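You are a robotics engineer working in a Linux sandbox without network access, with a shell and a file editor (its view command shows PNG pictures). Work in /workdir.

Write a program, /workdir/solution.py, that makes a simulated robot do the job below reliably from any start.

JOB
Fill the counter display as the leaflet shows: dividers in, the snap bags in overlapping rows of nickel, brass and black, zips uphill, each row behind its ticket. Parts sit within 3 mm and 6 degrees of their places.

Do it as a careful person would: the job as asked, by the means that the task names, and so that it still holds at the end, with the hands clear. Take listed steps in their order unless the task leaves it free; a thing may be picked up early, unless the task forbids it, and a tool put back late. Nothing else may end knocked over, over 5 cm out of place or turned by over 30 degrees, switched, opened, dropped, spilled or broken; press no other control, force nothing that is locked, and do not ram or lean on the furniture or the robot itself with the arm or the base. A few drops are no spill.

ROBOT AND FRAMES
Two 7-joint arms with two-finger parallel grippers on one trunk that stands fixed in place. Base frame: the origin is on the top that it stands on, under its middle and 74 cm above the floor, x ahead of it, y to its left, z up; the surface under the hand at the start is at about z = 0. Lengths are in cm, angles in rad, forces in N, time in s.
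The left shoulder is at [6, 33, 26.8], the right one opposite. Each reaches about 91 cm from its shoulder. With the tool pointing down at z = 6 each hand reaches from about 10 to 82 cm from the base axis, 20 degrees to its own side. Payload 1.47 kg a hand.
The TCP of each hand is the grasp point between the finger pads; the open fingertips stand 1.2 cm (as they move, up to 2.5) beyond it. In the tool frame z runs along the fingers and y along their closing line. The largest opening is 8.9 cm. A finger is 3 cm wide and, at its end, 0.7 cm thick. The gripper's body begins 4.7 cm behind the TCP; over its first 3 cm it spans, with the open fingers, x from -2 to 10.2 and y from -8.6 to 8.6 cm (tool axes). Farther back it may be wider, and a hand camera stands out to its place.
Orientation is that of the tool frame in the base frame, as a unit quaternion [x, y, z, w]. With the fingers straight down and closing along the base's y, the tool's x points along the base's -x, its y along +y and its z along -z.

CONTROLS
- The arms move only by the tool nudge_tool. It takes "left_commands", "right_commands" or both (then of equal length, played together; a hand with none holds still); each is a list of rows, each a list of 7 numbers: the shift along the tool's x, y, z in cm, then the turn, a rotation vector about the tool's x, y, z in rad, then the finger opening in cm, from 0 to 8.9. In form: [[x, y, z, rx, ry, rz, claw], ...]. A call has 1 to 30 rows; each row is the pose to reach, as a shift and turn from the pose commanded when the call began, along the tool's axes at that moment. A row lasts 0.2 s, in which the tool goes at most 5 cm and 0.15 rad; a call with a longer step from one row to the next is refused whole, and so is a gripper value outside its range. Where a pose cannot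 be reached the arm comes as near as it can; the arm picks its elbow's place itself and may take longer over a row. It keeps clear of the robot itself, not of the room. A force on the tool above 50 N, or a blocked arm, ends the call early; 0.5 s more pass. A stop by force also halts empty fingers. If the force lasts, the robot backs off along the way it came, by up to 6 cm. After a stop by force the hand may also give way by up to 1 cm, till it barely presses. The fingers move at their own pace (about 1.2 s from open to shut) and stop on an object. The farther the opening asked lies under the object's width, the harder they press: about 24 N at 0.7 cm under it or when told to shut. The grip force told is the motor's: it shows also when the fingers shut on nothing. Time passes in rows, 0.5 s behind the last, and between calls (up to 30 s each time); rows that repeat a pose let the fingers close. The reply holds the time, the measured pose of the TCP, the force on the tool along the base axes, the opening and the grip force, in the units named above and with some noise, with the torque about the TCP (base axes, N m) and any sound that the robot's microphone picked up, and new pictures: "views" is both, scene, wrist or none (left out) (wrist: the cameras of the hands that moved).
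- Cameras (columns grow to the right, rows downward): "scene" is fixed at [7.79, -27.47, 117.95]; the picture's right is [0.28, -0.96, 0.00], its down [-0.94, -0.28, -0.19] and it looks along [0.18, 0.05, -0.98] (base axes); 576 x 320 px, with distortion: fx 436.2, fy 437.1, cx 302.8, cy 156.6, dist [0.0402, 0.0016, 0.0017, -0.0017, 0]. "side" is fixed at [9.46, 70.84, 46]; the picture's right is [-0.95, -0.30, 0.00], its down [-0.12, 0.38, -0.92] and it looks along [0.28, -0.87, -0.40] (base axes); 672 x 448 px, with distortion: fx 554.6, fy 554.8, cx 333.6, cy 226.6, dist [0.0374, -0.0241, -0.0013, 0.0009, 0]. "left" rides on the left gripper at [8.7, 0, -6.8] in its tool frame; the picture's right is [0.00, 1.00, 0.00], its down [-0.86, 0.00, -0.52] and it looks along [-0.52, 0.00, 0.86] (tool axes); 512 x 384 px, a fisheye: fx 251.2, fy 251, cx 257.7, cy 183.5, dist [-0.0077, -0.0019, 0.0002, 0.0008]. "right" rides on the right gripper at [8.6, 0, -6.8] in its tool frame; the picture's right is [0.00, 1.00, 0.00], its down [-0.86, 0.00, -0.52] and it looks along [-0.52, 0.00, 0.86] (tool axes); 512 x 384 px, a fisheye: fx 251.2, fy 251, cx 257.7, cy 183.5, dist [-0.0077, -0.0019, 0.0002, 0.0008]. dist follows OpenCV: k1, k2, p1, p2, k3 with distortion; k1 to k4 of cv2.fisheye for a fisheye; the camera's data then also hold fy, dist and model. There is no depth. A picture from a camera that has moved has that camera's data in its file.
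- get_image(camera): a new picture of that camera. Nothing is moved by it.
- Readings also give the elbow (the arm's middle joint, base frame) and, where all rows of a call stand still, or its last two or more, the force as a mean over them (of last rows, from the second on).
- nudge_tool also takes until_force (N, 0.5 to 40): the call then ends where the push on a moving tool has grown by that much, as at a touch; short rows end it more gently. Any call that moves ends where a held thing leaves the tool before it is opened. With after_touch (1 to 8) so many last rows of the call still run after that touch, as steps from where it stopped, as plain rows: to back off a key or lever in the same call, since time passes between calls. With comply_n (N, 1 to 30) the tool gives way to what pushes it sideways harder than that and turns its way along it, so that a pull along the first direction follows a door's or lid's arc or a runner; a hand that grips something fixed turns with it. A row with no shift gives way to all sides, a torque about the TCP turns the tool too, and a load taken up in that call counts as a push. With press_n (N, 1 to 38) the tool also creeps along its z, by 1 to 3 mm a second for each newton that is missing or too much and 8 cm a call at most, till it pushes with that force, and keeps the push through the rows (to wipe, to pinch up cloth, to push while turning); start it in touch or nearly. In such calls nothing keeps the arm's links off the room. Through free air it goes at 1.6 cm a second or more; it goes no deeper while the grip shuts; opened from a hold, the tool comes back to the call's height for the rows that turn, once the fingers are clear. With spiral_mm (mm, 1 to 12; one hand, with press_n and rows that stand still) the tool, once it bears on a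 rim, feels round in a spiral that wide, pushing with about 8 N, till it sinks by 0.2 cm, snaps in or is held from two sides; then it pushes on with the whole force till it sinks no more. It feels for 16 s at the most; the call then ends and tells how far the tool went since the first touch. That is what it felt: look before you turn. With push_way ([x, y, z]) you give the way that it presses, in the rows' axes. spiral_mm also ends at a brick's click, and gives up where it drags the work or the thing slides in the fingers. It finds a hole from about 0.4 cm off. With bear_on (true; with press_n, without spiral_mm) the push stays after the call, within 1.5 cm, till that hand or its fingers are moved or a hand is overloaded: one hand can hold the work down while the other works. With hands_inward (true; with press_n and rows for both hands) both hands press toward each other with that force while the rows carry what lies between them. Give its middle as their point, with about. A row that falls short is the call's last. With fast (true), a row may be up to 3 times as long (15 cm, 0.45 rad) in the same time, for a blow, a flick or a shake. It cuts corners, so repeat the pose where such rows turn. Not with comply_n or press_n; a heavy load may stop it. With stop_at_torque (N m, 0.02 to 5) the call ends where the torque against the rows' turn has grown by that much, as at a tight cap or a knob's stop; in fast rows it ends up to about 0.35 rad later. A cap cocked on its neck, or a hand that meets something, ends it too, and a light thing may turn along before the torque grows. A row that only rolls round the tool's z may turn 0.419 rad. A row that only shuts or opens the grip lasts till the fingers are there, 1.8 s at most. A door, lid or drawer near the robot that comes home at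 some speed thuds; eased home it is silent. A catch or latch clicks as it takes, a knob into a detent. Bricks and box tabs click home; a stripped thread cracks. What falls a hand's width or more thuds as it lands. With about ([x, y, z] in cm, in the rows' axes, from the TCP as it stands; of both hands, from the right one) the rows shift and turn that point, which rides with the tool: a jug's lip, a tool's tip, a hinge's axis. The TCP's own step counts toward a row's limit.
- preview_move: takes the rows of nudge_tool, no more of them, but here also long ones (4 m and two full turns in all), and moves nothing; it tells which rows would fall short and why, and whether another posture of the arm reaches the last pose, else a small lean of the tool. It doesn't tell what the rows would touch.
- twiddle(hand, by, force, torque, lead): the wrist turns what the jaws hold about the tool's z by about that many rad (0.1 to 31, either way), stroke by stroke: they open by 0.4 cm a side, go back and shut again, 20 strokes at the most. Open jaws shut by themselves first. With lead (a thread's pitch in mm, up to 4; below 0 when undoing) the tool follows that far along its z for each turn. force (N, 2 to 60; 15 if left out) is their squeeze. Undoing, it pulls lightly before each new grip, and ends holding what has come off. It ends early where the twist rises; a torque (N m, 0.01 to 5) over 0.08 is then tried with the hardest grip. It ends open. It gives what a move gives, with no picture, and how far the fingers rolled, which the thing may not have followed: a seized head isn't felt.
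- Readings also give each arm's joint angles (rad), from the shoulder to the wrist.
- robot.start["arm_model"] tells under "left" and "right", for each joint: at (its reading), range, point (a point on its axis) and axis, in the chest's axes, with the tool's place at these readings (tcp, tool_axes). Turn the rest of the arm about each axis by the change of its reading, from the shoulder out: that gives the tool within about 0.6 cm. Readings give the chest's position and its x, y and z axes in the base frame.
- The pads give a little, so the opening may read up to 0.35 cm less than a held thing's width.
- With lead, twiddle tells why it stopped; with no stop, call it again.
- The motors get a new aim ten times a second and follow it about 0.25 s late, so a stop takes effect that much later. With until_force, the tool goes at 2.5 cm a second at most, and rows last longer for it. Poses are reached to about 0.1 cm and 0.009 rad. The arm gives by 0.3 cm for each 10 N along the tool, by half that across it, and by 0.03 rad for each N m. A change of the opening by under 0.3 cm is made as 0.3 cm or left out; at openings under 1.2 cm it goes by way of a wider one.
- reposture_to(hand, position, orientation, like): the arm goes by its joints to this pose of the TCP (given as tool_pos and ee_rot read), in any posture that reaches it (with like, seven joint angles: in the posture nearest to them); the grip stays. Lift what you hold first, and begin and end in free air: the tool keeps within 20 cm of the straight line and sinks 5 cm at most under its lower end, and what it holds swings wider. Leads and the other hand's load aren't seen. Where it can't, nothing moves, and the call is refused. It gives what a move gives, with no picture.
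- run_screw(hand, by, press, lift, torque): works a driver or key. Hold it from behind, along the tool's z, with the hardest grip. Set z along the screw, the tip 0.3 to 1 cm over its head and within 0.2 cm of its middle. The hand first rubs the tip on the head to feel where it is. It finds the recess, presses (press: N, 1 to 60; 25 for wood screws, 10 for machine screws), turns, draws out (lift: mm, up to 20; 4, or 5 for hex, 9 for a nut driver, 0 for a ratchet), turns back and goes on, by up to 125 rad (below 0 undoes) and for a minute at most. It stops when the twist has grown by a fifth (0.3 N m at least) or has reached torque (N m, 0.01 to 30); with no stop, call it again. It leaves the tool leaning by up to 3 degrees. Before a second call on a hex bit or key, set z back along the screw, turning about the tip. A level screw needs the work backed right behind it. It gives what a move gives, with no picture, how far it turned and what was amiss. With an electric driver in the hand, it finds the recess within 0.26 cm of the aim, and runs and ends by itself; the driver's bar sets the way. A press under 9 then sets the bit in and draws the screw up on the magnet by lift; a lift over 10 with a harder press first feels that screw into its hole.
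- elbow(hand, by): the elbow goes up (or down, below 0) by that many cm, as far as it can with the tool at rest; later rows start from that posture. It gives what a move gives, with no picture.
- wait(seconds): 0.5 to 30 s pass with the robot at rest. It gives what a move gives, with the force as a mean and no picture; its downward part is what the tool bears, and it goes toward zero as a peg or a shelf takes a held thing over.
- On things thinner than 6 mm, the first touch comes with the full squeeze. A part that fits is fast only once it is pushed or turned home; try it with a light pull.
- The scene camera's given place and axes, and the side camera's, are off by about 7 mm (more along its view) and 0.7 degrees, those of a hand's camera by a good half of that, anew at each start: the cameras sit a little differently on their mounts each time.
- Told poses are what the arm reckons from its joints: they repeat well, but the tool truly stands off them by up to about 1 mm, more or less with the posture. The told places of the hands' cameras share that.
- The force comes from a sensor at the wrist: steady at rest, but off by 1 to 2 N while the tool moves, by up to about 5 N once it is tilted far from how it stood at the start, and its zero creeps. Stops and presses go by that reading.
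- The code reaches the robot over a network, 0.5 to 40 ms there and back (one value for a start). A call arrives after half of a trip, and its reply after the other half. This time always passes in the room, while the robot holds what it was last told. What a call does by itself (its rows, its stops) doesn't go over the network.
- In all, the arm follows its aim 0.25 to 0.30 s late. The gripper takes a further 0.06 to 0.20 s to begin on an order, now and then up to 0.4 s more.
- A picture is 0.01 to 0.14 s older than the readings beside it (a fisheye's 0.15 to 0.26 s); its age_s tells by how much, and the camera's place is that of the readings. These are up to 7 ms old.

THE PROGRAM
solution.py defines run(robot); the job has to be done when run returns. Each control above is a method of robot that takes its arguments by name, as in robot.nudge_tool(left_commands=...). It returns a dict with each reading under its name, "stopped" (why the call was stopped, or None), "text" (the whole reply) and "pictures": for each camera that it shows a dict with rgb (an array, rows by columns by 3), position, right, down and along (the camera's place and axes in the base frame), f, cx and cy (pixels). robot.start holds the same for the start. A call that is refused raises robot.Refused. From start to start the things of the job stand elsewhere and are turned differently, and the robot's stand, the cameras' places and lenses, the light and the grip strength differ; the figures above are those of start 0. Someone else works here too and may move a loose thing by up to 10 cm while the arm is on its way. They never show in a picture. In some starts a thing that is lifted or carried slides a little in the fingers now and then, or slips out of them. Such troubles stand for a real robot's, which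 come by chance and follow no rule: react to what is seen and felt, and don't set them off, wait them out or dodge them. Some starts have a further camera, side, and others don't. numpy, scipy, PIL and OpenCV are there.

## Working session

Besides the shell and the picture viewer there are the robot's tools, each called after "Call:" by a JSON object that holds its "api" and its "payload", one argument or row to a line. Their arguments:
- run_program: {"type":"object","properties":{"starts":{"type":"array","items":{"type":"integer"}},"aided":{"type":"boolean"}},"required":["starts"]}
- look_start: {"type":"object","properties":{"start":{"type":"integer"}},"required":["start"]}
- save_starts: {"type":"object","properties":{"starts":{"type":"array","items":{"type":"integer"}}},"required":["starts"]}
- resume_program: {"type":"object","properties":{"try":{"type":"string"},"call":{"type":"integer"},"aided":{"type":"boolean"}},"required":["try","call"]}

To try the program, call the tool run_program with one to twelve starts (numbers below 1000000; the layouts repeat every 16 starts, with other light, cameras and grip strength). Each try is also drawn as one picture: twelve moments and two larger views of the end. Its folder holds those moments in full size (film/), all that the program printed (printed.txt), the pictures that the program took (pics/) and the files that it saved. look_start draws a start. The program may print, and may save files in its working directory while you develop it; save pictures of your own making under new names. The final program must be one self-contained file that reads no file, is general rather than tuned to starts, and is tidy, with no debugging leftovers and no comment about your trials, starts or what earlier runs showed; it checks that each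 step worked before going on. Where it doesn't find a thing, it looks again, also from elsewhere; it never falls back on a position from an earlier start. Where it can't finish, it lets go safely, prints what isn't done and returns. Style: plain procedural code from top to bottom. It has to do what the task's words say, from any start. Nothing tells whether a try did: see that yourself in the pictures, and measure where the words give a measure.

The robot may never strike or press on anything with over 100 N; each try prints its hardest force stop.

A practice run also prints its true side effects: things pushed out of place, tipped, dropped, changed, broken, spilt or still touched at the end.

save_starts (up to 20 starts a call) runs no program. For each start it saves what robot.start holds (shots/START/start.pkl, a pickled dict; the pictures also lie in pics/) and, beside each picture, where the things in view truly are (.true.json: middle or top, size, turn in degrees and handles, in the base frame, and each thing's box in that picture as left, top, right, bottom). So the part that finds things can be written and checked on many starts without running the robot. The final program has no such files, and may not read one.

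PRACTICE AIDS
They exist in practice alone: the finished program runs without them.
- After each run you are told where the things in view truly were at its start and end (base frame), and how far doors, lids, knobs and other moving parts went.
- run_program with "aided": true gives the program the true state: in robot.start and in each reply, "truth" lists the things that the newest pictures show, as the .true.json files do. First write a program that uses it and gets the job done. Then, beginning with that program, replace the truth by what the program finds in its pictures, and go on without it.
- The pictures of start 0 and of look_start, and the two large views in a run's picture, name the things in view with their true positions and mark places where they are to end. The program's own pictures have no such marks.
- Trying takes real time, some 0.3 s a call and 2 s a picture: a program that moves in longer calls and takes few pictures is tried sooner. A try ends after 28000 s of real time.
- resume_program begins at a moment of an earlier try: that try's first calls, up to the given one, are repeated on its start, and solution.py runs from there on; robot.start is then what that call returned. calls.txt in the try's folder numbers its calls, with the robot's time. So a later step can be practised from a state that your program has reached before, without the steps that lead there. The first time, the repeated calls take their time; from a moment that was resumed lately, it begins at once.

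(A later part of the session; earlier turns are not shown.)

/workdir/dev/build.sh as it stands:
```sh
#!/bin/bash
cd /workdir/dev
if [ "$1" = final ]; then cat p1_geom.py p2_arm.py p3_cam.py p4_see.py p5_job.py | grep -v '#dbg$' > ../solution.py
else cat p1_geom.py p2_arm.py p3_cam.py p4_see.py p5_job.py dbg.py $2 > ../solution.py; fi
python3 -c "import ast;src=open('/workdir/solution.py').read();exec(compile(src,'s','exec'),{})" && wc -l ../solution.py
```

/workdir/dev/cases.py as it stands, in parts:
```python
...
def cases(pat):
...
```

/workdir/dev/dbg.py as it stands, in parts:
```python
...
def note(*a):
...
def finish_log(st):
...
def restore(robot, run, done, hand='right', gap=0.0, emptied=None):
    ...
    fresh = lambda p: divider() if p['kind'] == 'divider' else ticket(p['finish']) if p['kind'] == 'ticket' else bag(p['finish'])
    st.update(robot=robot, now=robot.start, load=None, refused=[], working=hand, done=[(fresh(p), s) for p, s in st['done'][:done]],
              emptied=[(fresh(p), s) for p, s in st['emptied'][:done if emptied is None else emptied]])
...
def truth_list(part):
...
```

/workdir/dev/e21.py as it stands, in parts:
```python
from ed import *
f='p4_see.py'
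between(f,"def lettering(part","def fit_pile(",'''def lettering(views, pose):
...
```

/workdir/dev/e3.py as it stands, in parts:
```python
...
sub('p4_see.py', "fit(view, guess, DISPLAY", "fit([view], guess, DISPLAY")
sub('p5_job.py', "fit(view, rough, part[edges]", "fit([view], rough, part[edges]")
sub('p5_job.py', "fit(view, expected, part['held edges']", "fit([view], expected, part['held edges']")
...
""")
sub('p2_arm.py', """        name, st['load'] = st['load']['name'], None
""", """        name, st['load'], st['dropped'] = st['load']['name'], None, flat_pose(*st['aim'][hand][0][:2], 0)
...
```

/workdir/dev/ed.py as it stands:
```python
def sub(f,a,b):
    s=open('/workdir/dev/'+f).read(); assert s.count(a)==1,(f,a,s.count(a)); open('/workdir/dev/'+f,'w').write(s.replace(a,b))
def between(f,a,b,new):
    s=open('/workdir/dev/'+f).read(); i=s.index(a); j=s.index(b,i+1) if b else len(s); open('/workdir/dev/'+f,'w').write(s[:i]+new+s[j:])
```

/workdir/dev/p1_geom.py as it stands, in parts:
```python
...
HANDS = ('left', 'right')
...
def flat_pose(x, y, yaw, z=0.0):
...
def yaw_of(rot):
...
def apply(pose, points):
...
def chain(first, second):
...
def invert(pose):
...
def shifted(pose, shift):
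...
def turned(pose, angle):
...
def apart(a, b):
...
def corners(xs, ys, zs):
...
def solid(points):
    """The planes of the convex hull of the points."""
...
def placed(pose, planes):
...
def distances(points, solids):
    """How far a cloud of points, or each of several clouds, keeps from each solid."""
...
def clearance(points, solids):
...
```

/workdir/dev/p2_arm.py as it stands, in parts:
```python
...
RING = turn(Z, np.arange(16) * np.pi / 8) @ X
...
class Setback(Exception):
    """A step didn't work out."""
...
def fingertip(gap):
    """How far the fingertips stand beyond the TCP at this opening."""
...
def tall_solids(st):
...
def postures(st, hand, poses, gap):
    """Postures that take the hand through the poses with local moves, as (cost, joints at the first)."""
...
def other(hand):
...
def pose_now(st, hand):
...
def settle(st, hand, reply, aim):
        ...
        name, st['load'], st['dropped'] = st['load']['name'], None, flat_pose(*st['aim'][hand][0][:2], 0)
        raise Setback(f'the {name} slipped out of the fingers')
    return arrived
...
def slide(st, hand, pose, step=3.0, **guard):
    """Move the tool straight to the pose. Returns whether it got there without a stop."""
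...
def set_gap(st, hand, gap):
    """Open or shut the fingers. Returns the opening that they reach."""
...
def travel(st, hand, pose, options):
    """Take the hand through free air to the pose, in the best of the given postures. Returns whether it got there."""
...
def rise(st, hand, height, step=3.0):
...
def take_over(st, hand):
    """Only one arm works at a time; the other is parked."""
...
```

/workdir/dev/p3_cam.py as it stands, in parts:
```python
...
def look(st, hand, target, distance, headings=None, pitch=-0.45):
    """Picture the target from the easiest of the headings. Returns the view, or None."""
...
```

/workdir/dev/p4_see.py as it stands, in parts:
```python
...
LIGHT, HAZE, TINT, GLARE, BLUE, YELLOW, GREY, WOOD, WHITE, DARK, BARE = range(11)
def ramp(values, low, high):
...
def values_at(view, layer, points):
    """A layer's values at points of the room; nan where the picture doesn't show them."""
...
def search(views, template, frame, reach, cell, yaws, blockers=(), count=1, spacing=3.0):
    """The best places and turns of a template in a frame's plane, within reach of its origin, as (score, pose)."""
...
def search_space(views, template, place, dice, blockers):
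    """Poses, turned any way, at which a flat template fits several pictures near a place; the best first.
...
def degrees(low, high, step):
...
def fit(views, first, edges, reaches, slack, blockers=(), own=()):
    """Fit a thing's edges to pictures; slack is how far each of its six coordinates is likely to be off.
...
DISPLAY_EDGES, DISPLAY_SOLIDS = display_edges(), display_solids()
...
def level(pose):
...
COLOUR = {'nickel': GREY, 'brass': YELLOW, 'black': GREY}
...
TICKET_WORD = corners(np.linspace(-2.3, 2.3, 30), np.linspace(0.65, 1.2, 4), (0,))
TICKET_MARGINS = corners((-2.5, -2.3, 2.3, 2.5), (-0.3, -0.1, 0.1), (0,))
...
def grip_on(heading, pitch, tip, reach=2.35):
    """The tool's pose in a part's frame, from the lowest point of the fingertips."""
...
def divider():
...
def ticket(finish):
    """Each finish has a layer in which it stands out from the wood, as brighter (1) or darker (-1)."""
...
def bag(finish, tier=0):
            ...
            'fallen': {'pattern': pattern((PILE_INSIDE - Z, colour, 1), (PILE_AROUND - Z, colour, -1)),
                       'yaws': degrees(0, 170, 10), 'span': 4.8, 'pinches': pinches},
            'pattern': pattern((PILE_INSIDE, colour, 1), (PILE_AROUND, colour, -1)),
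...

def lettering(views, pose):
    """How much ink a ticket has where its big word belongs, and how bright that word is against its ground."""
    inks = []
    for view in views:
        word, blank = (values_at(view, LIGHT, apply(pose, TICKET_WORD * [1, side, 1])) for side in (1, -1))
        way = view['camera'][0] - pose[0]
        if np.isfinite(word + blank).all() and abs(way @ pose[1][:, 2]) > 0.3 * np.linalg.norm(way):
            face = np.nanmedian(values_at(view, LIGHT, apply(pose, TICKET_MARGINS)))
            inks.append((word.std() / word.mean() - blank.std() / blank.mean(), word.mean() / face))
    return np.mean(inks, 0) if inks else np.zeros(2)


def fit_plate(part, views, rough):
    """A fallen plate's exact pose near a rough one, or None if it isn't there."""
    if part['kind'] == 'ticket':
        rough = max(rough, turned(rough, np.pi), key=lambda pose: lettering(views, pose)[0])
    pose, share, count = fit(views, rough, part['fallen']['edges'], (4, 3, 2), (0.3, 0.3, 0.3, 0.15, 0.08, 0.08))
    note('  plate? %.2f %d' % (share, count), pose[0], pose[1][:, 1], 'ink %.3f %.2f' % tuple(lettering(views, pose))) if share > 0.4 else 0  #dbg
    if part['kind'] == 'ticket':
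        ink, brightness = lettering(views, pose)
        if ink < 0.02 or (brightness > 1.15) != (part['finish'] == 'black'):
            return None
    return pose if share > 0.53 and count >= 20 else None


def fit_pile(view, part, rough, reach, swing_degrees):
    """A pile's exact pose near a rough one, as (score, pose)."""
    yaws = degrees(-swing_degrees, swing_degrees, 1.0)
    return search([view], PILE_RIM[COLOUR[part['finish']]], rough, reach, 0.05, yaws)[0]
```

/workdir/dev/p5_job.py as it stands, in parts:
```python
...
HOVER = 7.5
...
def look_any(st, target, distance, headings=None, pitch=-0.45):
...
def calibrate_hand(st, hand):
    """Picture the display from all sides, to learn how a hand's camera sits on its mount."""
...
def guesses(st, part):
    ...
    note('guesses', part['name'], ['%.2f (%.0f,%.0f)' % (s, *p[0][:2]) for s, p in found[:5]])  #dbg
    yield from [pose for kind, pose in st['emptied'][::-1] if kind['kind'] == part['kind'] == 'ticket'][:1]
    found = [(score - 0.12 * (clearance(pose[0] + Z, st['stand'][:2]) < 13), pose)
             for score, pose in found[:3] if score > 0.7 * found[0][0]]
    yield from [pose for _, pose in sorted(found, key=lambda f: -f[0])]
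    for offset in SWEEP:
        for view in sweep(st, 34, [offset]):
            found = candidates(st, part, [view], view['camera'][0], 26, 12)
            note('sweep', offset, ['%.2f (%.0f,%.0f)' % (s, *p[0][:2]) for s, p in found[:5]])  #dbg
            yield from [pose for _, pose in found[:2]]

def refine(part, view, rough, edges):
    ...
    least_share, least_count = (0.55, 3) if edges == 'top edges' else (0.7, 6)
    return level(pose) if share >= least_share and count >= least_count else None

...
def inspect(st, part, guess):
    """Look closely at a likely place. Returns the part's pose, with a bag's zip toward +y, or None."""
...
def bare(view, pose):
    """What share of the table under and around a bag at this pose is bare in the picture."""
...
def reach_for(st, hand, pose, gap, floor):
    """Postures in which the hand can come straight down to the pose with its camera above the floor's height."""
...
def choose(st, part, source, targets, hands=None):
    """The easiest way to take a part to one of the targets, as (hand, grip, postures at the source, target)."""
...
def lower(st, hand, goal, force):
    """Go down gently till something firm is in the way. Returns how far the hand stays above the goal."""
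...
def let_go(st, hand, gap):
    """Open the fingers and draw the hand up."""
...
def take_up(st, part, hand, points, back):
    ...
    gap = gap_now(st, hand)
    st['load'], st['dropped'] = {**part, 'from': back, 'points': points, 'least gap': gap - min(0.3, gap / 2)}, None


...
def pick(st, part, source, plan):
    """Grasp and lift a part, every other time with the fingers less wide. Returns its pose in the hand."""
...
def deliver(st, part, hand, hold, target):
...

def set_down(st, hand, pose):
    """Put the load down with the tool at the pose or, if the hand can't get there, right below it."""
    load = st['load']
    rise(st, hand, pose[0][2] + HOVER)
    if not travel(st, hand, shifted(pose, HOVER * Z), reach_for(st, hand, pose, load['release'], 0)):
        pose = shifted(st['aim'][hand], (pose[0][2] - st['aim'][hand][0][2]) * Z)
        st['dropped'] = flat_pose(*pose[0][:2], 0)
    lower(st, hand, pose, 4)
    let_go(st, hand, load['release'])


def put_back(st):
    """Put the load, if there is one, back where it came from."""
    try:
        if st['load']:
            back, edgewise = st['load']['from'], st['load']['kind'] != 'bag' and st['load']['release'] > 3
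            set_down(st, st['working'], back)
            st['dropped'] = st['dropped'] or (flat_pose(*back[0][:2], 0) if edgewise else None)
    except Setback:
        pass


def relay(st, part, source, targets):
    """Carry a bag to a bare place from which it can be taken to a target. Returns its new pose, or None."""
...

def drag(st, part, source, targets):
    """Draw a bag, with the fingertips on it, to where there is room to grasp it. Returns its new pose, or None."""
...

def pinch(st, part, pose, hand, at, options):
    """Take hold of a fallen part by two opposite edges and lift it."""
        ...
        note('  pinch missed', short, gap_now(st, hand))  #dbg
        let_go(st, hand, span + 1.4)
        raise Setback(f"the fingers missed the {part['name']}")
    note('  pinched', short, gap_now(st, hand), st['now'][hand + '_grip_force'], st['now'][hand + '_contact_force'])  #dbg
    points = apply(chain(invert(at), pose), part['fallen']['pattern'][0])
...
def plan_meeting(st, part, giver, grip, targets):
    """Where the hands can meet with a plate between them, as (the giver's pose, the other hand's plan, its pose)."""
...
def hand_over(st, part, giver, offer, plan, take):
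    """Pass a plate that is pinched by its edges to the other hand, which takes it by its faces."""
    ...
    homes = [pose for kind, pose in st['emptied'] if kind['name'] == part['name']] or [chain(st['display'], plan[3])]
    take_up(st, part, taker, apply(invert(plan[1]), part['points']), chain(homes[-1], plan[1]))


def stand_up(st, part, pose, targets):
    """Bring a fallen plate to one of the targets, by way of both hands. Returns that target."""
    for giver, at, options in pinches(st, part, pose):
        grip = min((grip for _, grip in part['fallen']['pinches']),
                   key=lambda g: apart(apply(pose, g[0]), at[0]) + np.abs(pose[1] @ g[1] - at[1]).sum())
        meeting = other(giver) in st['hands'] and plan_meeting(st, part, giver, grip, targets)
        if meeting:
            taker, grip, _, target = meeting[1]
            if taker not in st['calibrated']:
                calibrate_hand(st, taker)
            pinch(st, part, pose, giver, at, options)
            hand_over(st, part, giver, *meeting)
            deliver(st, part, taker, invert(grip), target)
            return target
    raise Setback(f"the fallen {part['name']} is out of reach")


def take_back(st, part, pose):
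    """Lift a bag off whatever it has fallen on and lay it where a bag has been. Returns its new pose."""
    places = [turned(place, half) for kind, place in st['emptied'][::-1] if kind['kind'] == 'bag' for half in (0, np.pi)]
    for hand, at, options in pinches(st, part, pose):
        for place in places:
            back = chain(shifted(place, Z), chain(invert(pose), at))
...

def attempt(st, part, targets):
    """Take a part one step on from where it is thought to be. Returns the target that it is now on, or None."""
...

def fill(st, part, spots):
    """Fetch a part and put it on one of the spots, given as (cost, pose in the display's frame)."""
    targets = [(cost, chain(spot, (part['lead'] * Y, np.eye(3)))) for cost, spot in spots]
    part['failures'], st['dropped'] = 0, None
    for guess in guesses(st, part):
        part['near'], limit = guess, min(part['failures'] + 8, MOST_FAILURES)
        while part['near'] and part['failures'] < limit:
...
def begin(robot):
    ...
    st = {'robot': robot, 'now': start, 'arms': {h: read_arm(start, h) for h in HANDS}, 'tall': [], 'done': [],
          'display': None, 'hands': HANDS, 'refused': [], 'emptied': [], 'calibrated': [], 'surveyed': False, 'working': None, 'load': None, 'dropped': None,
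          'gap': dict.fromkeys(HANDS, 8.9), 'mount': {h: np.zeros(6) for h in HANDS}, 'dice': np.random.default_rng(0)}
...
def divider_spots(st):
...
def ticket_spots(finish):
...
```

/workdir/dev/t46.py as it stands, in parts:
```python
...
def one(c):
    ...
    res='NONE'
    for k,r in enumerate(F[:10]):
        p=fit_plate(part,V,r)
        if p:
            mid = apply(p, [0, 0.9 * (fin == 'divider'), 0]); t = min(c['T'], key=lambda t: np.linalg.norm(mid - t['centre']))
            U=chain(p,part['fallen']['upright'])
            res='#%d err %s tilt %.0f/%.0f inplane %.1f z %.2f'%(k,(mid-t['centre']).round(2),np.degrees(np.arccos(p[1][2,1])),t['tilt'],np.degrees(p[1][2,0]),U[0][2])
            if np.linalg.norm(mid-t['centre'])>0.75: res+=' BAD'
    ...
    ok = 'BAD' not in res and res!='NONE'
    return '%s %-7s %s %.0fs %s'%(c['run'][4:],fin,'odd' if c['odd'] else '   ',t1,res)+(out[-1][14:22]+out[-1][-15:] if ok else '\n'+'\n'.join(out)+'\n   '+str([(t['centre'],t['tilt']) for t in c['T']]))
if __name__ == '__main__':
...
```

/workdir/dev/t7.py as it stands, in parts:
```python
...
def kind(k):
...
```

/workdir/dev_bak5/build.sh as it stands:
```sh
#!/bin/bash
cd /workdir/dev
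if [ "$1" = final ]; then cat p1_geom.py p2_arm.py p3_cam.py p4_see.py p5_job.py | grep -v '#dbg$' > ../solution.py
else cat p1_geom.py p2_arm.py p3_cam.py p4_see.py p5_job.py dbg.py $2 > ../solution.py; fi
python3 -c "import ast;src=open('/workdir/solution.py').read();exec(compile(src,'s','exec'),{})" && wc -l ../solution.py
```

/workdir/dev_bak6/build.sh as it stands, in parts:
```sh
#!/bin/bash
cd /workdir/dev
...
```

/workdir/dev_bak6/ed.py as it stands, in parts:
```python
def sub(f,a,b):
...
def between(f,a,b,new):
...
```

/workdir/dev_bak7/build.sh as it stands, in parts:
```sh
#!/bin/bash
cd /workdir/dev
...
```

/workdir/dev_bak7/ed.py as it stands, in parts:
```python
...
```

```bash
cd /workdir/dev; cat > e22.py <<'E'
from ed import *
f='p4_see.py'
between(f,"def lettering(views","def fit_pile(",'''def lettering(views, pose):
    """How much ink a ticket has where its big word belongs, and how bright that word is against its ground."""
    inks = []
    for view in views:
        word, margins = (values_at(view, LIGHT, apply(pose, points)) for points in (TICKET_WORD, TICKET_MARGINS))
        way = view['camera'][0] - pose[0]
        if np.isfinite(word.sum() + margins.sum()) and abs(way @ pose[1][:, 2]) > 0.3 * np.linalg.norm(way):
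            inks.append((word.std() / word.mean(), word.mean() / np.percentile(margins, 50)))
    return np.mean(inks, 0) if inks else np.zeros(2)


def fit_plate(part, views, rough):
    """A fallen plate's exact pose near a rough one, as (how sure that is, pose). A slot may hide its foot."""
    edges, upright = part['fallen']['edges'], abs(rough[1][2, 1]) > 0.9
    if upright:
        rough = turned(rough, np.pi * (rough[1][2, 1] < 0))
        edges = edges[apply(rough, edges[:, :3] + edges[:, 3:6])[:, 2] - rough[0][2] > -2.0]
    pose, share, count = fit(views, rough, edges, (7, 4, 2) if upright else (4, 3, 2), (0.3, 0.5, 0.3, 0.15, 0.08, 0.08))
    if part['kind'] == 'ticket':
        (ink, brightness), blank = lettering(views, pose), 0 if upright else lettering(views, turned(pose, np.pi))[0]
        if blank > ink:
            pose = turned(pose, np.pi)
            (ink, brightness), blank = lettering(views, pose), ink
        note('  plate? %.2f %d' % (share, count), pose[0], pose[1][:, 1], 'ink %.3f %.3f %.2f' % (ink, blank, brightness)) if share > 0.4 else 0  #dbg
        share *= ramp(ink - blank, 0, 0.04) * ((brightness > 1.25) == (part['finish'] == 'black'))
    else: note('  plate? %.2f %d' % (share, count), pose[0], pose[1][:, 1]) if share > 0.4 else 0  #dbg
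    return share * (count >= 12), pose


''')
sub('t46.py','''    for k,r in enumerate(F[:10]):
        p=fit_plate(part,V,r)
        if p:''','''    R=sorted([(*fit_plate(part,V,r),k) for k,r in enumerate(F[:8])],key=lambda f:apart(f[1][0],c['place'])/60-f[0])
    R=[r for r in R if r[0]>0.55]
    for s,p,k in R[:1]:
        if p:''')
sub('t46.py',"res='#%d err","res='%.2f (%s) '%(s,' '.join('%.2f@%.0f'%(r[0],apart(r[1][0],p[0])) for r in R[1:4]))+'#%d err")
sub('t46.py',"(out[-1][14:22]+out[-1][-15:] if ok","(''.join([o for o in out if str(p[0]) in o][:1])[-16:]*(fin!='divider') if ok")
E
python3 e22.py; OMP_NUM_THREADS=1 python3 t46.py 031 | cut -c1-150;  OMP_NUM_THREADS=1 python3 t46.py 030 | cut -c1-130
```

```text
start100 nickel      2s 0.78 () #0 err [-0.04 -0.01  0.27] tilt 2/0 inplane -1.5 z 0.290.150 0.000 1.13
start100 black   odd 2s 1.00 () #0 err [ 0.   -0.04 -0.07] tilt 0/0 inplane -0.1 z 1.150.195 0.000 1.49
start100 brass   odd 2s 0.75 () #0 err [ 0.2  -0.02  0.05] tilt 90/97 inplane -2.9 z 0.550.085 0.011 0.85
start101 nickel      2s 0.79 () #0 err [ 0.03 -0.06  0.23] tilt 6/5 inplane 2.6 z 0.260.139 0.000 1.05
start101 black       2s 0.88 () #0 err [ 0.04 -0.02 -0.17] tilt 2/0 inplane -0.5 z -0.150.189 0.000 1.57
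start101 brass   odd 2s 0.80 () #0 err [ 0.07 -0.08 -0.07] tilt 2/0 inplane 0.5 z 1.150.108 0.000 0.88
start102 black       2s 0.93 () #0 err [-0.    0.01 -0.09] tilt 4/4 inplane 1.0 z -0.060.147 0.000 1.50
start102 brass       2s 0.85 () #0 err [0.11 0.06 0.14] tilt 2/0 inplane -1.3 z 0.160.142 0.000 1.16
start102 nickel  odd 2s 0.74 () #0 err [-0.04 -0.01  0.24] tilt 13/14 inplane -11.7 z 0.910.093 0.000 1.11
start104 nickel  odd 2s 0.86 () #0 err [-0.05 -0.02  0.19] tilt 101/99 inplane 3.6 z 1.020.098 0.020 0.85
start104 black   odd 2s 0.89 () #0 err [ 0.02  0.07 -0.06] tilt 1/0 inplane -0.3 z 1.160.193 0.000 1.49
start105 black       2s 0.89 () #0 err [0.03 0.05 0.01] tilt 1/0 inplane -0.4 z 0.030.173 0.000 1.53
start105 brass       2s 0.68 () #0 err [ 0.08 -0.07  0.09] tilt 8/5 inplane 1.4 z 0.130.110 0.000 0.96
start105 nickel      2s 0.72 () #0 err [ 0.04 -0.    0.34] tilt 6/4 inplane 2.6 z 0.370.138 0.000 1.19
start106 black   odd 2s 1.00 () #0 err [-0.03 -0.   -0.17] tilt 89/90 inplane -0.2 z -0.110.126 0.036 1.47
start106 nickel  odd 2s 0.61 () #0 err [-0.01 -0.14  0.15] tilt 89/90 inplane 4.8 z 0.400.075 0.015 0.85
start106 brass   odd 2s 0.74 (0.74@0) #1 err [-0.01 -0.04  0.06] tilt 92/85 inplane 0.4 z 0.530.059 0.007 0.86
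start111 nickel      2s 0.82 () #0 err [0.02 0.03 0.17] tilt 2/0 inplane -1.5 z 0.190.164 0.000 1.07
start111 brass   odd 2s 0.93 () #0 err [-0.07 -0.01 -0.11] tilt 114/117 inplane 1.0 z 1.660.129 0.016 0.80
start111 black   odd 2s 0.95 () #0 err [ 0.04 -0.   -0.06] tilt 0/0 inplane 0.0 z 1.160.232 0.000 1.49
start96 brass       2s 0.72 () #0 err [0.08 0.04 0.01] tilt 3/0 inplane 2.5 z 0.040.105 0.000 0.98
start96 nickel  odd 2s 0.91 () #0 err [-0.02 -0.07  0.06] tilt 89/90 inplane 3.6 z 0.130.102 0.026 0.85
start96 black   odd 2s 0.65 () #0 err [-0.02 -0.05  0.43] tilt 106/95 inplane 0.5 z 1.420.159 0.047 1.50
start97 nickel      2s 0.80 () #0 err [-0.08  0.08  0.26] tilt 1/0 inplane 1.3 z 0.280.141 0.000 1.16
start97 black   odd 2s 0.99 () #0 err [-0.    0.06 -0.11] tilt 95/95 inplane 1.2 z 0.370.165 0.026 1.55
start97 brass       2s 0.86 (0.65@15) #0 err [-0.    0.01  0.04] tilt 9/5 inplane -2.1 z 0.080.112 0.000 1.03
start98 nickel      2s 0.80 () #0 err [ 0.03 -0.05  0.22] tilt 3/0 inplane 2.0 z 0.250.136 0.000 1.12
start98 black   odd 2s 0.87 () #0 err [-0.01  0.02  0.  ] tilt 89/90 inplane -57.2 z 3.380.149 0.077 1.46
start98 brass   odd 2s 0.91 () #0 err [ 0.05 -0.02 -0.14] tilt 86/90 inplane -0.9 z -0.000.081 0.017 0.86
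start54 divider     4s NONE
        plate? 0.51 36 [ 42.691 -48.264   2.081] [-0.016  0.004  1.   ]
   [([42.6, -48.2, 2.7], 0), ([46.3, -49.0, 2.7], 6)]
start54 divider odd 4s 0.96 (0.96@0 0.67@1 0.63@2) #2 err [ 0.04 -0.05  0.09] tilt 97/96 inplane 0.2 z 0.81
start56 divider odd 4s 0.86 (0.86@0 0.67@1) #4 err [-0.1   0.   -0.06] tilt 87/90 inplane 11.0 z 1.90
start56 divider odd 4s 0.79 (0.89@9 0.89@9 0.89@9) #1 err [ 0.05 -0.03  0.34] tilt 6/6 inplane 0.2 z 0.36
start60 divider     4s 0.87 (0.65@4) #0 err [-0.04 -0.07  0.28] tilt 7/6 inplane 0.1 z 0.30
start60 divider odd 4s 0.66 () #0 err [-0.1   0.18 -0.1 ] tilt 46/43 inplane 0.6 z 0.11
start62 divider     4s 0.63 () #0 err [-0.05 -0.17  0.33] tilt 0/0 inplane 0.0 z 0.33
start62 divider     4s 0.67 () #0 err [ 0.   -0.12  0.34] tilt 7/6 inplane 0.4 z 0.36
start64 divider     4s 0.74 (0.61@3) #0 err [ 0.04 -0.06  0.34] tilt 6/6 inplane 0.1 z 0.35
start64 divider odd 4s 0.88 () #0 err [-0.01 -0.07 -0.04] tilt 104/106 inplane 3.7 z 1.59
start65 divider odd 4s 0.87 (0.65@2) #0 err [-0.11  0.09 -0.03] tilt 95/96 inplane 0.1 z 0.62
start65 divider odd 3s 0.92 (0.75@7 0.65@2) #0 err [-0.14  0.    0.01] tilt 97/96 inplane 0.3 z 0.74
start66 divider     4s 0.74 (0.75@4) #0 err [-0.04 -0.11  0.29] tilt 0/0 inplane 0.3 z 0.29
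start66 divider     4s 0.78 (0.70@3) #0 err [-0.04 -0.1   0.3 ] tilt 3/3 inplane -0.1 z 0.31
start68 divider     4s 0.77 (0.79@4) #0 err [ 0.07 -0.01  0.25] tilt 6/6 inplane -0.0 z 0.27
start68 divider     4s 0.71 (0.74@4) #0 err [ 0.04 -0.11  0.28] tilt 4/4 inplane 0.1 z 0.29
start69 divider     4s 0.67 () #0 err [ 0.13 -0.03  0.3 ] tilt 7/6 inplane 0.1 z 0.32
start69 divider     4s 0.81 () #0 err [ 0.08 -0.08  0.35] tilt 7/6 inplane 0.2 z 0.37
start71 divider     4s 0.79 (0.79@4) #0 err [ 0.01 -0.    0.32] tilt 1/0 inplane -0.0 z 0.33
start71 divider odd 4s 0.78 (0.55@2) #0 err [ 0.04 -0.01  0.1 ] tilt 71/71 inplane 0.6 z 0.40
start74 divider odd 4s 0.95 (0.66@1) #0 err [0.06 0.04 0.15] tilt 85/87 inplane -1.0 z 0.43
start74 divider odd 4s 0.74 (0.58@1) #1 err [0.05 0.   0.27] tilt 79/86 inplane -1.3 z 0.57
start83 divider     4s 0.81 () #0 err [ 0.05 -0.09  0.34] tilt 0/0 inplane -0.1 z 0.34
start83 divider     4s 0.79 (0.79@0 0.74@4) #2 err [ 0.02 -0.06  0.28] tilt 6/6 inplane 0.1 z 0.30
```

```bash
cd /workdir/dev; sed -i 's/brightness > 1.25/brightness > 1.33/' p4_see.py; cat > e23.py <<'E'
from ed import *
f='p5_job.py'
sub(f,"    return level(pose) if share >= least_share and count >= least_count else None","    return chain(rough, level(chain(invert(rough), pose))) if share >= least_share and count >= least_count else None")
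sub(f,"""    yield from [pose for kind, pose in st['emptied'][::-1] if kind['kind'] == part['kind'] == 'ticket'][:1]
""","""    yield from [level(pose) for kind, pose in st['emptied'] if kind['kind'] == part['kind'] == 'ticket'][-1:]
""")
sub(f,"""    yield from [pose for _, pose in sorted(found, key=lambda f: -f[0])]
""","""    yield from [pose for _, pose in sorted(found, key=lambda f: -f[0])]
    for name, place in st['falls'][::-1]:
        if name == part['name']:
            for st['dropped'] in (place, level(shifted(place, (st['display'][0] - place[0]) / 2)), level(st['display'])):
                yield st['dropped']
""")
sub(f,"""    st['load'], st['dropped'] = {**part, 'from': back, 'points': points, 'least gap': gap - min(0.3, gap / 2)}, None
""","""    st['load'], st['dropped'] = {**part, 'from': back, 'points': points, 'least gap': gap - min(0.3, gap / 2)}, None
""")
between(f,"def set_down(","def relay(",'''def set_down(st, hand, pose):
    """Put the load down with the tool at the pose or, if the hand can't get there, right below it."""
    load = st['load']
    rise(st, hand, pose[0][2] + HOVER)
    if not travel(st, hand, shifted(pose, HOVER * Z), reach_for(st, hand, pose, load['release'], 0)):
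        pose = shifted(st['aim'][hand], (pose[0][2] - st['aim'][hand][0][2]) * Z)
    lower(st, hand, pose, 4)
    let_go(st, hand, load['release'])
    return level(pose)


def put_back(st):
    """Put the load, if there is one, back where it came from."""
    try:
        if st['load']:
            st['dropped'] = set_down(st, st['working'], st['load']['from'])
    except Setback:
        pass


''')
between(f,"def drag(","def pinch(",'''def drag(st, source, height, goals):
    """Draw a lying part, with the fingertips on it, to the first goal within reach. Returns that goal, or None."""
    presses = [grip_on(heading, pitch, (0, 0, height), 2.42) for pitch in (0, 0.12, 0.3, -0.3)
               for heading in np.arange(8) * np.pi / 4]
    for goal, hand in ((goal, hand) for goal in goals for hand in (st['main'], other(st['main']))):
        for press in presses:
            at = chain(source, press)
            options = postures(st, hand, [shifted(at, HOVER * Z), at, chain(goal, press)], 0.0)
            if options:
                take_over(st, hand)
                set_gap(st, hand, 0.0)
                if travel(st, hand, shifted(at, HOVER * Z), options):
                    lower(st, hand, shifted(at, -0.6 * Z), 3)
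                    note('  drag', goal[0] - source[0], st['aim'][hand][0] - at[0], st['now'][hand + '_contact_force'])  #dbg
                    slide(st, hand, shifted(st['aim'][hand], goal[0] - source[0]), 0.3, press_n=6)
                    note('  dragged', pose_now(st, hand)[0] - at[0], st['now'][hand + '_contact_force'])  #dbg
                    st['aim'][hand] = pose_now(st, hand)
                    let_go(st, hand, 0.0)
                    return level(goal)
    return None


def bag_goals(st, part, source, targets):
    """Places near a bag where there is room to grasp it, the best first."""
    goals = [shifted(source, length * way) for length in (4, 6.5) for way in RING]
    goals.sort(key=lambda goal: -bare(st['view'], goal) - 0.05 * min(clearance(goal[0] + Z, tall_solids(st)), 9))
    return [goal for goal in goals[:12] if choose(st, part, goal, targets)][:5] or goals[:2]


# ---------------------------------------------------------------- things that have fallen

def find_bag(st, part, place):
    """The pose of a bag that lies near a place, on the table or on top of something, or None."""
    shape, top = part['fallen'], look_any(st, place, 30)
    seated = [apply(st['display'], spot[0]) for kind, spot in st['done']
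              if kind['kind'] == 'bag' and COLOUR[kind['finish']] == COLOUR[part['finish']]]
    found = top and search([top], shape['pattern'], flat_pose(*place[:2], 0, 2), 16, 0.2, part['yaws'], tall_solids(st), 8)
    found = [(score - apart(pose[0], place) / 50, pose) for score, pose in found or []
             if score > 0.4 and all(apart(pose[0], spot) > 3.2 for spot in seated)]
    note('  stray?', ['%.2f (%.0f,%.0f)' % (s, *p[0][:2]) for s, p in found])  #dbg
    for _, rough in sorted(found, key=lambda f: -f[0])[:3]:
        views = [look_any(st, rough[0], 21, yaw_of(rough[1]) + side * np.pi / 2 + np.array([0, -0.4, 0.4]), -0.1)
                 for side in (-1, 1)]
        views = [top] + [view for view in views if view]
        score, pose = max((search(views, shape['pattern'], shifted(rough, height * Z), 2, 0.1, degrees(-9, 9, 3))[0]
                           for height in np.arange(-1.8, 4.5, 0.4)), key=lambda f: f[0])
        note('  stray level %.2f' % score, pose[0], np.degrees(yaw_of(pose[1])).round(), truth_list(part))  #dbg
        if score > 0.4:
            return pose
    return None


def all_round(st, place):
    """Slanting pictures of a place from four sides."""
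    views = []
    for hand in (st['main'], other(st['main'])):
        if len(views) < 3:
            sides = [look(st, hand, place + 2 * Z, 25, side * np.pi / 2 + np.array([0, -0.4, 0.4]), 0.0) for side in range(4)]
            views += [view for view in sides if view]
    return views


def find_plate(st, part, place):
    """The pose of a plate that has fallen near a place, whichever way it lies or stands, or None."""
    seated = [placed(chain(st['display'], spot), kind['solid']) for kind, spot in st['done'] if kind['kind'] != 'bag']
    for _ in range(2):
        views = st['around'] = all_round(st, place * [1, 1, 0])
        roughs = views and search_space(views, part['fallen']['pattern'], place, st['dice'], tall_solids(st) + seated)
        fits = [fit_plate(part, views, rough) for rough in roughs[:8]]
        fits = [(sure - apart(pose[0], place) / 60, pose) for sure, pose in fits
                if sure > 0.55 and clearance(pose[0], seated) > 0]
        if not fits:
            return None
        pose = max(fits, key=lambda f: f[0])[1]
        note('  fallen', pose[0], 'up', pose[1][:, 1], 'normal', pose[1][:, 2], truth_list(part))  #dbg
        if apart(pose[0], place) < 8:
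            break
        place = pose[0]
    return pose


def clutter(st, points):
    """From 0 to 1, how much there is on the table at the points, by the two pictures that show it barest."""
    return 1 - np.sort(np.nan_to_num([values_at(view, BARE, points) for view in st['around']]), 0)[-2:].mean(0)


def finger_places(part, at):
    """Where the open fingers come down beside a fallen part."""
    span = part['fallen']['span']
    aside = span / 2 + np.array([0.6, 1.0, 1.4])
    return apply(at, corners(np.linspace(-1.4, 1.4, 5), np.r_[-aside, aside], (fingertip(span) - 0.6,)))


def plate_goals(st, part, pose):
    """Places near a lying plate that have bare table on the way and beside its edges, the best first."""
    points, _, weights = part['fallen']['pattern']
    body = apply(pose, points[weights > 0]) * [1, 1, 0]
    own = [solid((body + np.r_[0.2 * RING - Z, 0.2 * RING + Z][:, None]).reshape(-1, 3))]
    fingers = np.array([finger_places(part, chain(pose, grip)) for _, grip in part['fallen']['pinches']]) * [1, 1, 0]

    def cost(shift):
        swept, beside = (np.where(distances(p[..., None, :], own)[0] < 0.5, 0.25, clutter(st, p))
                         for p in (body + np.linspace(shift / 5, shift, 5)[:, None], fingers + shift))
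        return 2 * swept.mean() + beside.mean(1).min() + np.linalg.norm(shift) / 40

    shifts = sorted((length * way for length in (2, 3.5, 5, 7) for way in RING), key=cost)
    note('  goals', ['%s %.2f' % (s[:2], cost(s)) for s in shifts[:3]])  #dbg
    return [flat_pose(*(pose[0] + shift)[:2], 0, pose[0][2]) for shift in shifts[:4]]


def in_display(st, place):
    return (np.abs(apply(invert(st['display']), place)[:2]) < (12.6, 11.4)).all()


def pinches(st, part, pose):
    """Ways to pinch a fallen part with nothing else between the fingers, as (hand, grip, tool's pose, postures)."""
    span = part['fallen']['span']
    swept = corners(np.linspace(-1.5, 1.5, 7), np.linspace(-span / 2 - 1.5, span / 2 + 1.5, 40), (fingertip(span),))
    walls = [placed(st['display'], wall) for wall in DISPLAY_SOLIDS[1:5]]
    walls += [placed(chain(st['display'], spot), kind['solid']) for kind, spot in st['done'] if kind['kind'] != 'bag']
    ways = []
    for penalty, grip in part['fallen']['pinches']:
        at = chain(pose, grip)
        crowded = 0 if part['kind'] == 'bag' or in_display(st, at[0]) else clutter(st, finger_places(part, at)).mean()
        while clearance(apply(at, swept), walls) < 0.05:
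            at, penalty = shifted(at, 0.1 * Z), penalty + 0.6
        for hand in HANDS if crowded < 0.25 + 0.02 * part['failures'] else ():
            options = reach_for(st, hand, at, span + 1.4, 5.6)
            if options:
                cost = penalty + 8 * crowded + options[0][0] + 2 * (hand != st['main'])
                ways.append((cost + part['failures'] * st['dice'].random() / 2, hand, grip, at, options))
    return [way[1:] for way in sorted(ways, key=lambda w: w[0])]


''')
sub(f,"""        let_go(st, hand, span + 1.4)
        raise""","""        let_go(st, hand, span + 1.4)
        part['missed'] = True
        raise""")
between(f,"def stand_up(","def take_back(",'''def stand_up(st, part, pose, targets):
    """Bring a lying plate to one of the targets, by way of both hands, or else draw it to where there is more room.

    Returns that target, or None."""
    ready = pose[1][2, 2] > 0.8 and (in_display(st, pose[0]) or not part['missed'])
    for giver, grip, at, options in pinches(st, part, pose) if ready else ():
        meeting = other(giver) in st['hands'] and plan_meeting(st, part, giver, grip, targets)
        if meeting:
            taker, grip, _, target = meeting[1]
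            if taker not in st['calibrated']:
                calibrate_hand(st, taker)
            pinch(st, part, pose, giver, at, options)
            hand_over(st, part, giver, *meeting)
            deliver(st, part, taker, invert(grip), target)
            return target
    goal = drag(st, flat_pose(*pose[0][:2], 0, pose[0][2]), 0.15, plate_goals(st, part, pose))
    st['dropped'], part['missed'] = goal or st['dropped'], False
    return None


''')
sub(f,"    for hand, at, options in pinches(st, part, pose):\n        for place in places:","    for hand, _, at, options in pinches(st, part, pose):\n        for place in places:")
sub(f,"homes[-1]","homes[0]")
between(f,"def attempt(","def fill(",'''def bring(st, part, source, plan):
    if plan[0] not in st['calibrated']:
        calibrate_hand(st, plan[0])
    note(part['name'], 'at', source[0], 'plan', plan[0], plan[1][1][:, 2], plan[2][0][1])  #dbg
    deliver(st, part, plan[0], pick(st, part, source, plan), plan[3])
    return plan[3]


def attempt_bag(st, part, targets):
    """Take a bag one step on from where it is thought to be. Returns the target that it is now on, or None."""
    fallen = st['dropped'] and find_bag(st, part, st['dropped'][0])
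    if fallen and fallen[0][2] > 1.5:
        st['dropped'] = level(fallen)
        part['near'] = take_back(st, part, fallen)
        return None
    st['dropped'] = None
    source = part['near'] = inspect(st, part, level(fallen or part['near']))
    plan = source and choose(st, part, source, targets)
    if plan and part['failures'] % 4 != 3:
        return bring(st, part, source, plan)
    if source:
        part['near'] = ((not plan and relay(st, part, source, targets))
                        or drag(st, source, 1.7, bag_goals(st, part, source, targets)))
    return None


def attempt_plate(st, part, targets):
    """Take a divider or ticket one step on from where it is thought to be. Returns the target that it is now on, or None."""
    source = None if st['dropped'] else inspect(st, part, part['near'])
    if not source:
        fallen = find_plate(st, part, (st['dropped'] or part['near'])[0])
        if fallen and fallen[1][2, 1] < 0.95:
            st['dropped'] = level(fallen)
            return stand_up(st, part, fallen, targets)
        source = fallen and chain(fallen, part['fallen']['upright'])
        in_slot = source[0][2] < 0.6 and abs(source[1][2, 0]) < 0.1 if source else st['dropped']
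        source = (in_slot and inspect(st, part, level(source or part['near']))) or source
    if source and part['kind'] == 'ticket' and source[1][:, 1] @ source[0] < 0:
        source = turned(source, np.pi)
    plan = source and choose(st, part, source, targets)
    part['near'] = plan and level(source)
    st['dropped'] = part['near'] if plan and source[0][2] > 0.1 else None
    return plan and bring(st, part, source, plan)


''')
sub(f,"    part['failures'], st['dropped'] = 0, None\n","    attempt = attempt_bag if part['kind'] == 'bag' else attempt_plate\n    part['failures'], part['missed'], st['dropped'] = 0, False, None\n")
sub(f,"part['failures'] + 8, MOST","part['failures'] + 10, MOST")
sub(f,"'refused': [], 'emptied': [],","'refused': [], 'emptied': [], 'falls': [],")
f='p2_arm.py'
sub(f,"""        raise Setback(f'the {name} slipped""","""        st['falls'].append((name, st['dropped']))
        raise Setback(f'the {name} slipped""")
sub('p4_see.py',"""                       'yaws': degrees(0, 170, 10), 'span': 4.8""","""                       'span': 4.8""")
sub('dbg.py',"load=None, refused=[],","load=None, refused=[], falls=[],")
E
python3 e23.py; cat x_drop.py | head -40; for s in 106 96 111; do grep -E "CASE|DROP" ../runs/031_start$s/notes.txt; done; head -3 ../runs/031_start106/calls.txt
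```

```text
# dev harness: drop plates on purpose, let the program recover
_lift = lift
DROP = {'left': 0}
def lift(st, hand):
    _lift(st, hand)
    if DROP['left'] and st['gap'][hand] in (0.0, 4.15):
        DROP['left'] -= 1
        rng = DROP['rng']; here = st['aim'][hand]
        far = rng.choice([0, 0, 0.3, 0.6]) if 'far' not in DROP else DROP['far']
        goal = shifted(here, (st['display'][0] - here[0]) * [far, far, 0] + [rng.normal() * 0.7, rng.normal() * 0.7, 1])
        goal = (goal[0], turn(Z, rng.normal() * (0.05 + far)) @ goal[1])
        slide(st, hand, goal)
        shut = st['gap'][hand]
        note('DROP', far, goal[0])
        st['robot'].nudge_tool(**{hand + '_commands': [[0, 0, 0, 0, 0, 0, shut + 1.5]]})
        settle(st, hand, st['robot'].nudge_tool(**{hand + '_commands': [[0, 0, 0, 0, 0, 0, shut]]}), st['aim'][hand])
def run(robot):
    st = begin(robot); watch(st)
    DROP['rng'] = np.random.default_rng(int(abs(robot.start['right_tool_pos'][0] * 1000 + robot.start['left_tool_pos'][1] * 77)))
    try:
        survey(st)
        jobs = [(divider(), lambda: divider_spots(st))] + [(ticket(f), lambda f=f: ticket_spots(f)) for f in DROP['rng'].permutation(FINISHES)[:1]]
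        for part, spots in jobs:
            DROP['left'] = 1
            try: fill(st, part, spots())
            except Setback as reason: note('GAVE UP', reason)
    finally:
        finish_log(st)
MOST_FAILURES = 4
[70|535] DROP transit 0.9148090905909005 3 7
[75|553] CASE black ticket [ 32.29 -42.14   0.00] [([29.6, -42.7, 0.1], -103.0, 90)]
[78|572] DROP transit 2.0708234205021103 3 6
[83|594] CASE nickel ticket [ 32.36 -49.17   0.00] [([28.4, -45.3, 0.3], -93.0, 90)]
[86|613] DROP transit 2.3316257192963765 2 5
[91|634] CASE brass ticket [ 33.50 -33.13   0.00] [([26.3, -46.1, 0.4], 162.0, 85)]
[54|441] DROP lift 2.2 2 3
[59|459] CASE brass ticket [ 37.74 -40.43   0.00] [([37.8, -40.5, 2.2], -97.0, 0)]
[75|553] DROP transit 2.6824878741568656 3 6
[80|572] CASE nickel ticket [ 34.73 -48.08   0.00] [([32.9, -44.9, 0.1], -85.0, 90)]
[83|591] DROP transit 0.6675412275785187 2 5
[88|613] CASE black ticket [ 36.53 -46.65   0.00] [([34.5, -46.4, 0.4], -98.0, 95)]
[56|429] DROP lift 2.2 2 3
[61|447] CASE nickel ticket [ 33.56 -55.76   0.00] [([33.6, -55.9, 2.2], -90.0, 0)]
[64|466] DROP lift 2.2 2 3
[69|484] CASE brass ticket [ 33.67 -40.12   0.00] [([31.2, -40.1, 0.9], -90.0, 117)]
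[72|503] DROP transit 2.9236212036156086 0 3
[77|521] CASE black ticket [ 34.61 -43.64   0.00] [([34.2, -45.5, 3.4], -92.0, 0)]
1 1.4 s nudge_tool
2 1.4 s get_image
3 4.9 s reposture_to
```

```bash
cd /workdir/dev; cat > x_case.py <<'E'
# dev harness: resume at a recorded drop and recover
import glob
_guesses = guesses
def run(robot):
    now = robot.start
    for d in sorted(glob.glob('/workdir/runs/03[01]_*')):
        for c in pickle.load(open(d + '/cases.pkl', 'rb')) if glob.glob(d + '/cases.pkl') else []:
            if abs(c['t'] - now['time_s']) < 0.6:
                e = pickle.load(open(d + '/log.pkl', 'rb'))[c['views'][-1]]; hand = e['view']['hand']
                if np.linalg.norm(e['told_tool'][0] - now[hand + '_tool_pos']) < 0.2: case, folder, h = c, d, hand
    st = restore(robot, folder.split('/')[-1], case['done'], h, 0.0, case['done'] + 1)
    part = divider() if case['name'] == 'divider' else ticket(case['name'].split()[0])
    st['emptied'][-1] = (part, case['source'])
    def g(st, part):
        st['dropped'] = flat_pose(*case['place'][:2], 0)
        yield case['source']
    globals()['guesses'] = g
    try:
        fill(st, part, divider_spots(st) if case['name'] == 'divider' else ticket_spots(part['finish']))
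        note('RECOVERED')
    except Setback as reason: note('GAVE UP', reason)
    finally: finish_log(st)
MOST_FAILURES = 7
E
cat > t47.py <<'E'
from cases import *
for c in cases('03[01]'):
    if not c['odd']: continue
    L=[l.split() for l in open('/workdir/runs/%s/calls.txt'%c['run'])]
    n=[l[0] for l in L if l[3]=='wait' and float(l[1])<=c['t']+0.1][-1]
    print(c['run'],n,c['name'],[(t['centre'][2],t['tilt']) for t in c['odd']])
E
python3 t47.py; ./build.sh dev x_case.py
```

```text
030_start54 84 divider [(0.4, 96)]
030_start56 53 divider [(2.1, 90)]
030_start56 83 divider [(2.1, 90)]
030_start60 84 divider [(2.1, 43)]
030_start64 86 divider [(1.0, 106)]
030_start65 54 divider [(0.4, 96)]
030_start65 84 divider [(0.4, 96)]
030_start71 84 divider [(1.2, 71)]
030_start74 54 divider [(0.5, 87)]
030_start74 85 divider [(0.5, 86), (0.8, 86)]
031_start100 399 black ticket [(3.4, 0)]
031_start100 433 brass ticket [(0.5, 97)]
031_start101 419 brass ticket [(3.4, 0)]
031_start102 514 nickel ticket [(2.8, 14)]
031_start104 462 nickel ticket [(0.4, 99)]
031_start104 496 black ticket [(3.4, 0)]
031_start106 415 black ticket [(0.1, 90)]
031_start106 449 nickel ticket [(0.3, 90)]
031_start106 483 brass ticket [(0.4, 85)]
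031_start111 375 brass ticket [(0.9, 117)]
031_start111 409 black ticket [(3.4, 0)]
031_start96 425 nickel ticket [(0.1, 90)]
031_start96 459 black ticket [(0.4, 95)]
031_start97 406 black ticket [(0.3, 95)]
031_start98 376 black ticket [(3.4, 90)]
031_start98 410 brass ticket [(0.3, 90)]
1858 ../solution.py
```

Call:
{"api": "resume_program", "payload": {
  "try": "030_start65",
  "call": 54,
  "aided": true
}}

```text
start 65: the program ran to its end; ended at 240 s after 110 calls; force stops 0; side effects: none; picture: runs/032_start65/film.png
truly, at the start (base frame, cm): counter display middle [35.8, -19.7, 2.3], turned 19.0 degrees; nickel snap bag middle [19.0, 0.8, 0.9], turned -96.0 degrees; nickel snap bag middle [37.6, 8.6, 0.9], turned -88.0 degrees; nickel snap bag middle [18.9, -56.4, 0.9], turned -98.0 degrees; brass snap bag middle [16.8, 17.5, 0.9], turned -92.0 degrees; brass snap bag middle [40.4, 0.0, 0.9], turned -85.0 degrees; brass snap bag middle [22.0, -40.8, 0.9], turned -88.0 degrees; black snap bag middle [21.9, 10.2, 0.9], turned -87.0 degrees; black snap bag middle [36.7, 17.9, 0.9], turned -17.0 degrees; black snap bag middle [21.9, -47.7, 0.9], turned -91.0 degrees; row divider middle [45.9, -50.6, 2.7], turned -3.0 degrees; row divider middle [49.5, -50.8, 2.7], turned -3.0 degrees; nickel ticket middle [34.8, -56.0, 2.2], turned -84.0 degrees; brass ticket middle [33.0, -40.5, 2.2], turned -84.0 degrees; black ticket middle [33.9, -48.3, 2.2], turned -84.0 degrees; ticket rest middle [33.9, -48.3, 0.8], turned -84.0 degrees
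truly, at the end (base frame, cm): counter display middle [28.2, -21.0, 2.3], turned 20.0 degrees; nickel snap bag middle [19.0, 0.8, 0.9], turned -96.0 degrees; nickel snap bag middle [37.6, 8.6, 0.9], turned -88.0 degrees; nickel snap bag middle [18.9, -56.4, 0.9], turned -98.0 degrees; brass snap bag middle [16.8, 17.5, 0.9], turned -92.0 degrees; brass snap bag middle [40.4, 0.0, 0.9], turned -85.0 degrees; brass snap bag middle [22.0, -40.8, 0.9], turned -88.0 degrees; black snap bag middle [21.9, 10.2, 0.9], turned -87.0 degrees; black snap bag middle [36.7, 17.9, 0.9], turned -17.0 degrees; black snap bag middle [21.9, -47.7, 0.9], turned -91.0 degrees; row divider middle [24.0, -21.6, 2.9], turned -160.0 degrees; row divider middle [49.5, -50.8, 2.7], turned -3.0 degrees; nickel ticket middle [34.8, -56.0, 2.2], turned -83.0 degrees; brass ticket middle [32.9, -40.5, 2.2], turned -83.0 degrees; black ticket middle [33.9, -48.3, 2.2], turned -83.0 degrees; ticket rest middle [33.9, -48.3, 0.8], turned -83.0 degrees
real 248 s, 18 pictures, 1 done
```

Call:
{"api": "resume_program", "payload": {
  "try": "031_start96",
  "call": 425,
  "aided": true
}}

```text
start 96: the program crashed; ended at 572 s after 0 calls; force stops 0; side effects: none; picture: runs/033_start96/film.png
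truly, at the start (base frame, cm): counter display middle [28.5, -19.9, 2.3], turned -80.0 degrees; nickel snap bag middle [22.3, 0.0, 0.9], turned -80.0 degrees; nickel snap bag middle [38.5, 9.4, 0.9], turned -94.0 degrees; nickel snap bag middle [15.8, -56.4, 0.9], turned -79.0 degrees; brass snap bag middle [24.5, 18.8, 0.9], turned -117.0 degrees; brass snap bag middle [37.9, 0.6, 0.9], turned -91.0 degrees; brass snap bag middle [25.9, -40.8, 0.9], turned 90.0 degrees; black snap bag middle [20.9, 9.1, 0.9], turned -74.0 degrees; black snap bag middle [44.1, 18.7, 0.9], turned -73.0 degrees; black snap bag middle [19.7, -47.9, 0.9], turned -93.0 degrees; row divider middle [49.6, -46.9, 2.7], turned -22.0 degrees; row divider middle [53.0, -48.3, 2.7], turned -22.0 degrees; nickel ticket middle [35.4, -55.9, 2.2], turned -98.0 degrees; brass ticket middle [37.6, -40.5, 2.2], turned -98.0 degrees; black ticket middle [36.5, -48.2, 2.2], turned -98.0 degrees; counter display leaflet middle [58.6, -11.0, 13.3], turned -98.0 degrees
truly, at the end (base frame, cm): counter display middle [28.6, -19.9, 2.3], turned -80.0 degrees; nickel snap bag middle [22.2, -12.7, 3.2], turned -80.0 degrees; nickel snap bag middle [27.9, -11.6, 3.2], turned -80.0 degrees; nickel snap bag middle [33.6, -10.6, 3.2], turned -80.0 degrees; brass snap bag middle [23.6, -20.7, 3.2], turned -80.0 degrees; brass snap bag middle [35.0, -18.7, 3.2], turned -80.0 degrees; brass snap bag middle [29.3, -19.7, 3.2], turned -80.0 degrees; black snap bag middle [25.1, -28.8, 3.2], turned -79.0 degrees; black snap bag middle [36.5, -26.8, 3.2], turned -80.0 degrees; black snap bag middle [30.8, -27.8, 3.2], turned -80.0 degrees; row divider middle [30.2, -23.8, 2.9], turned 100.0 degrees; row divider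 middle [28.7, -15.7, 2.9], turned 100.0 degrees; nickel ticket middle [32.7, -46.9, 0.3], turned -5.0 degrees; brass ticket middle [34.8, -39.8, 0.4], turned -100.0 degrees; black ticket middle [37.0, -48.3, 2.2], turned -97.0 degrees; ticket rest middle [36.9, -48.3, 0.8], turned -97.0 degrees
Traceback (most recent call last):
  File "solution.py", line 1846, in run
    st = restore(robot, folder.split('/')[-1], case['done'], h, 0.0, case['done'] + 1)
                        ^^^^^^
UnboundLocalError: cannot access local variable 'folder' where it is not associated with a value
```

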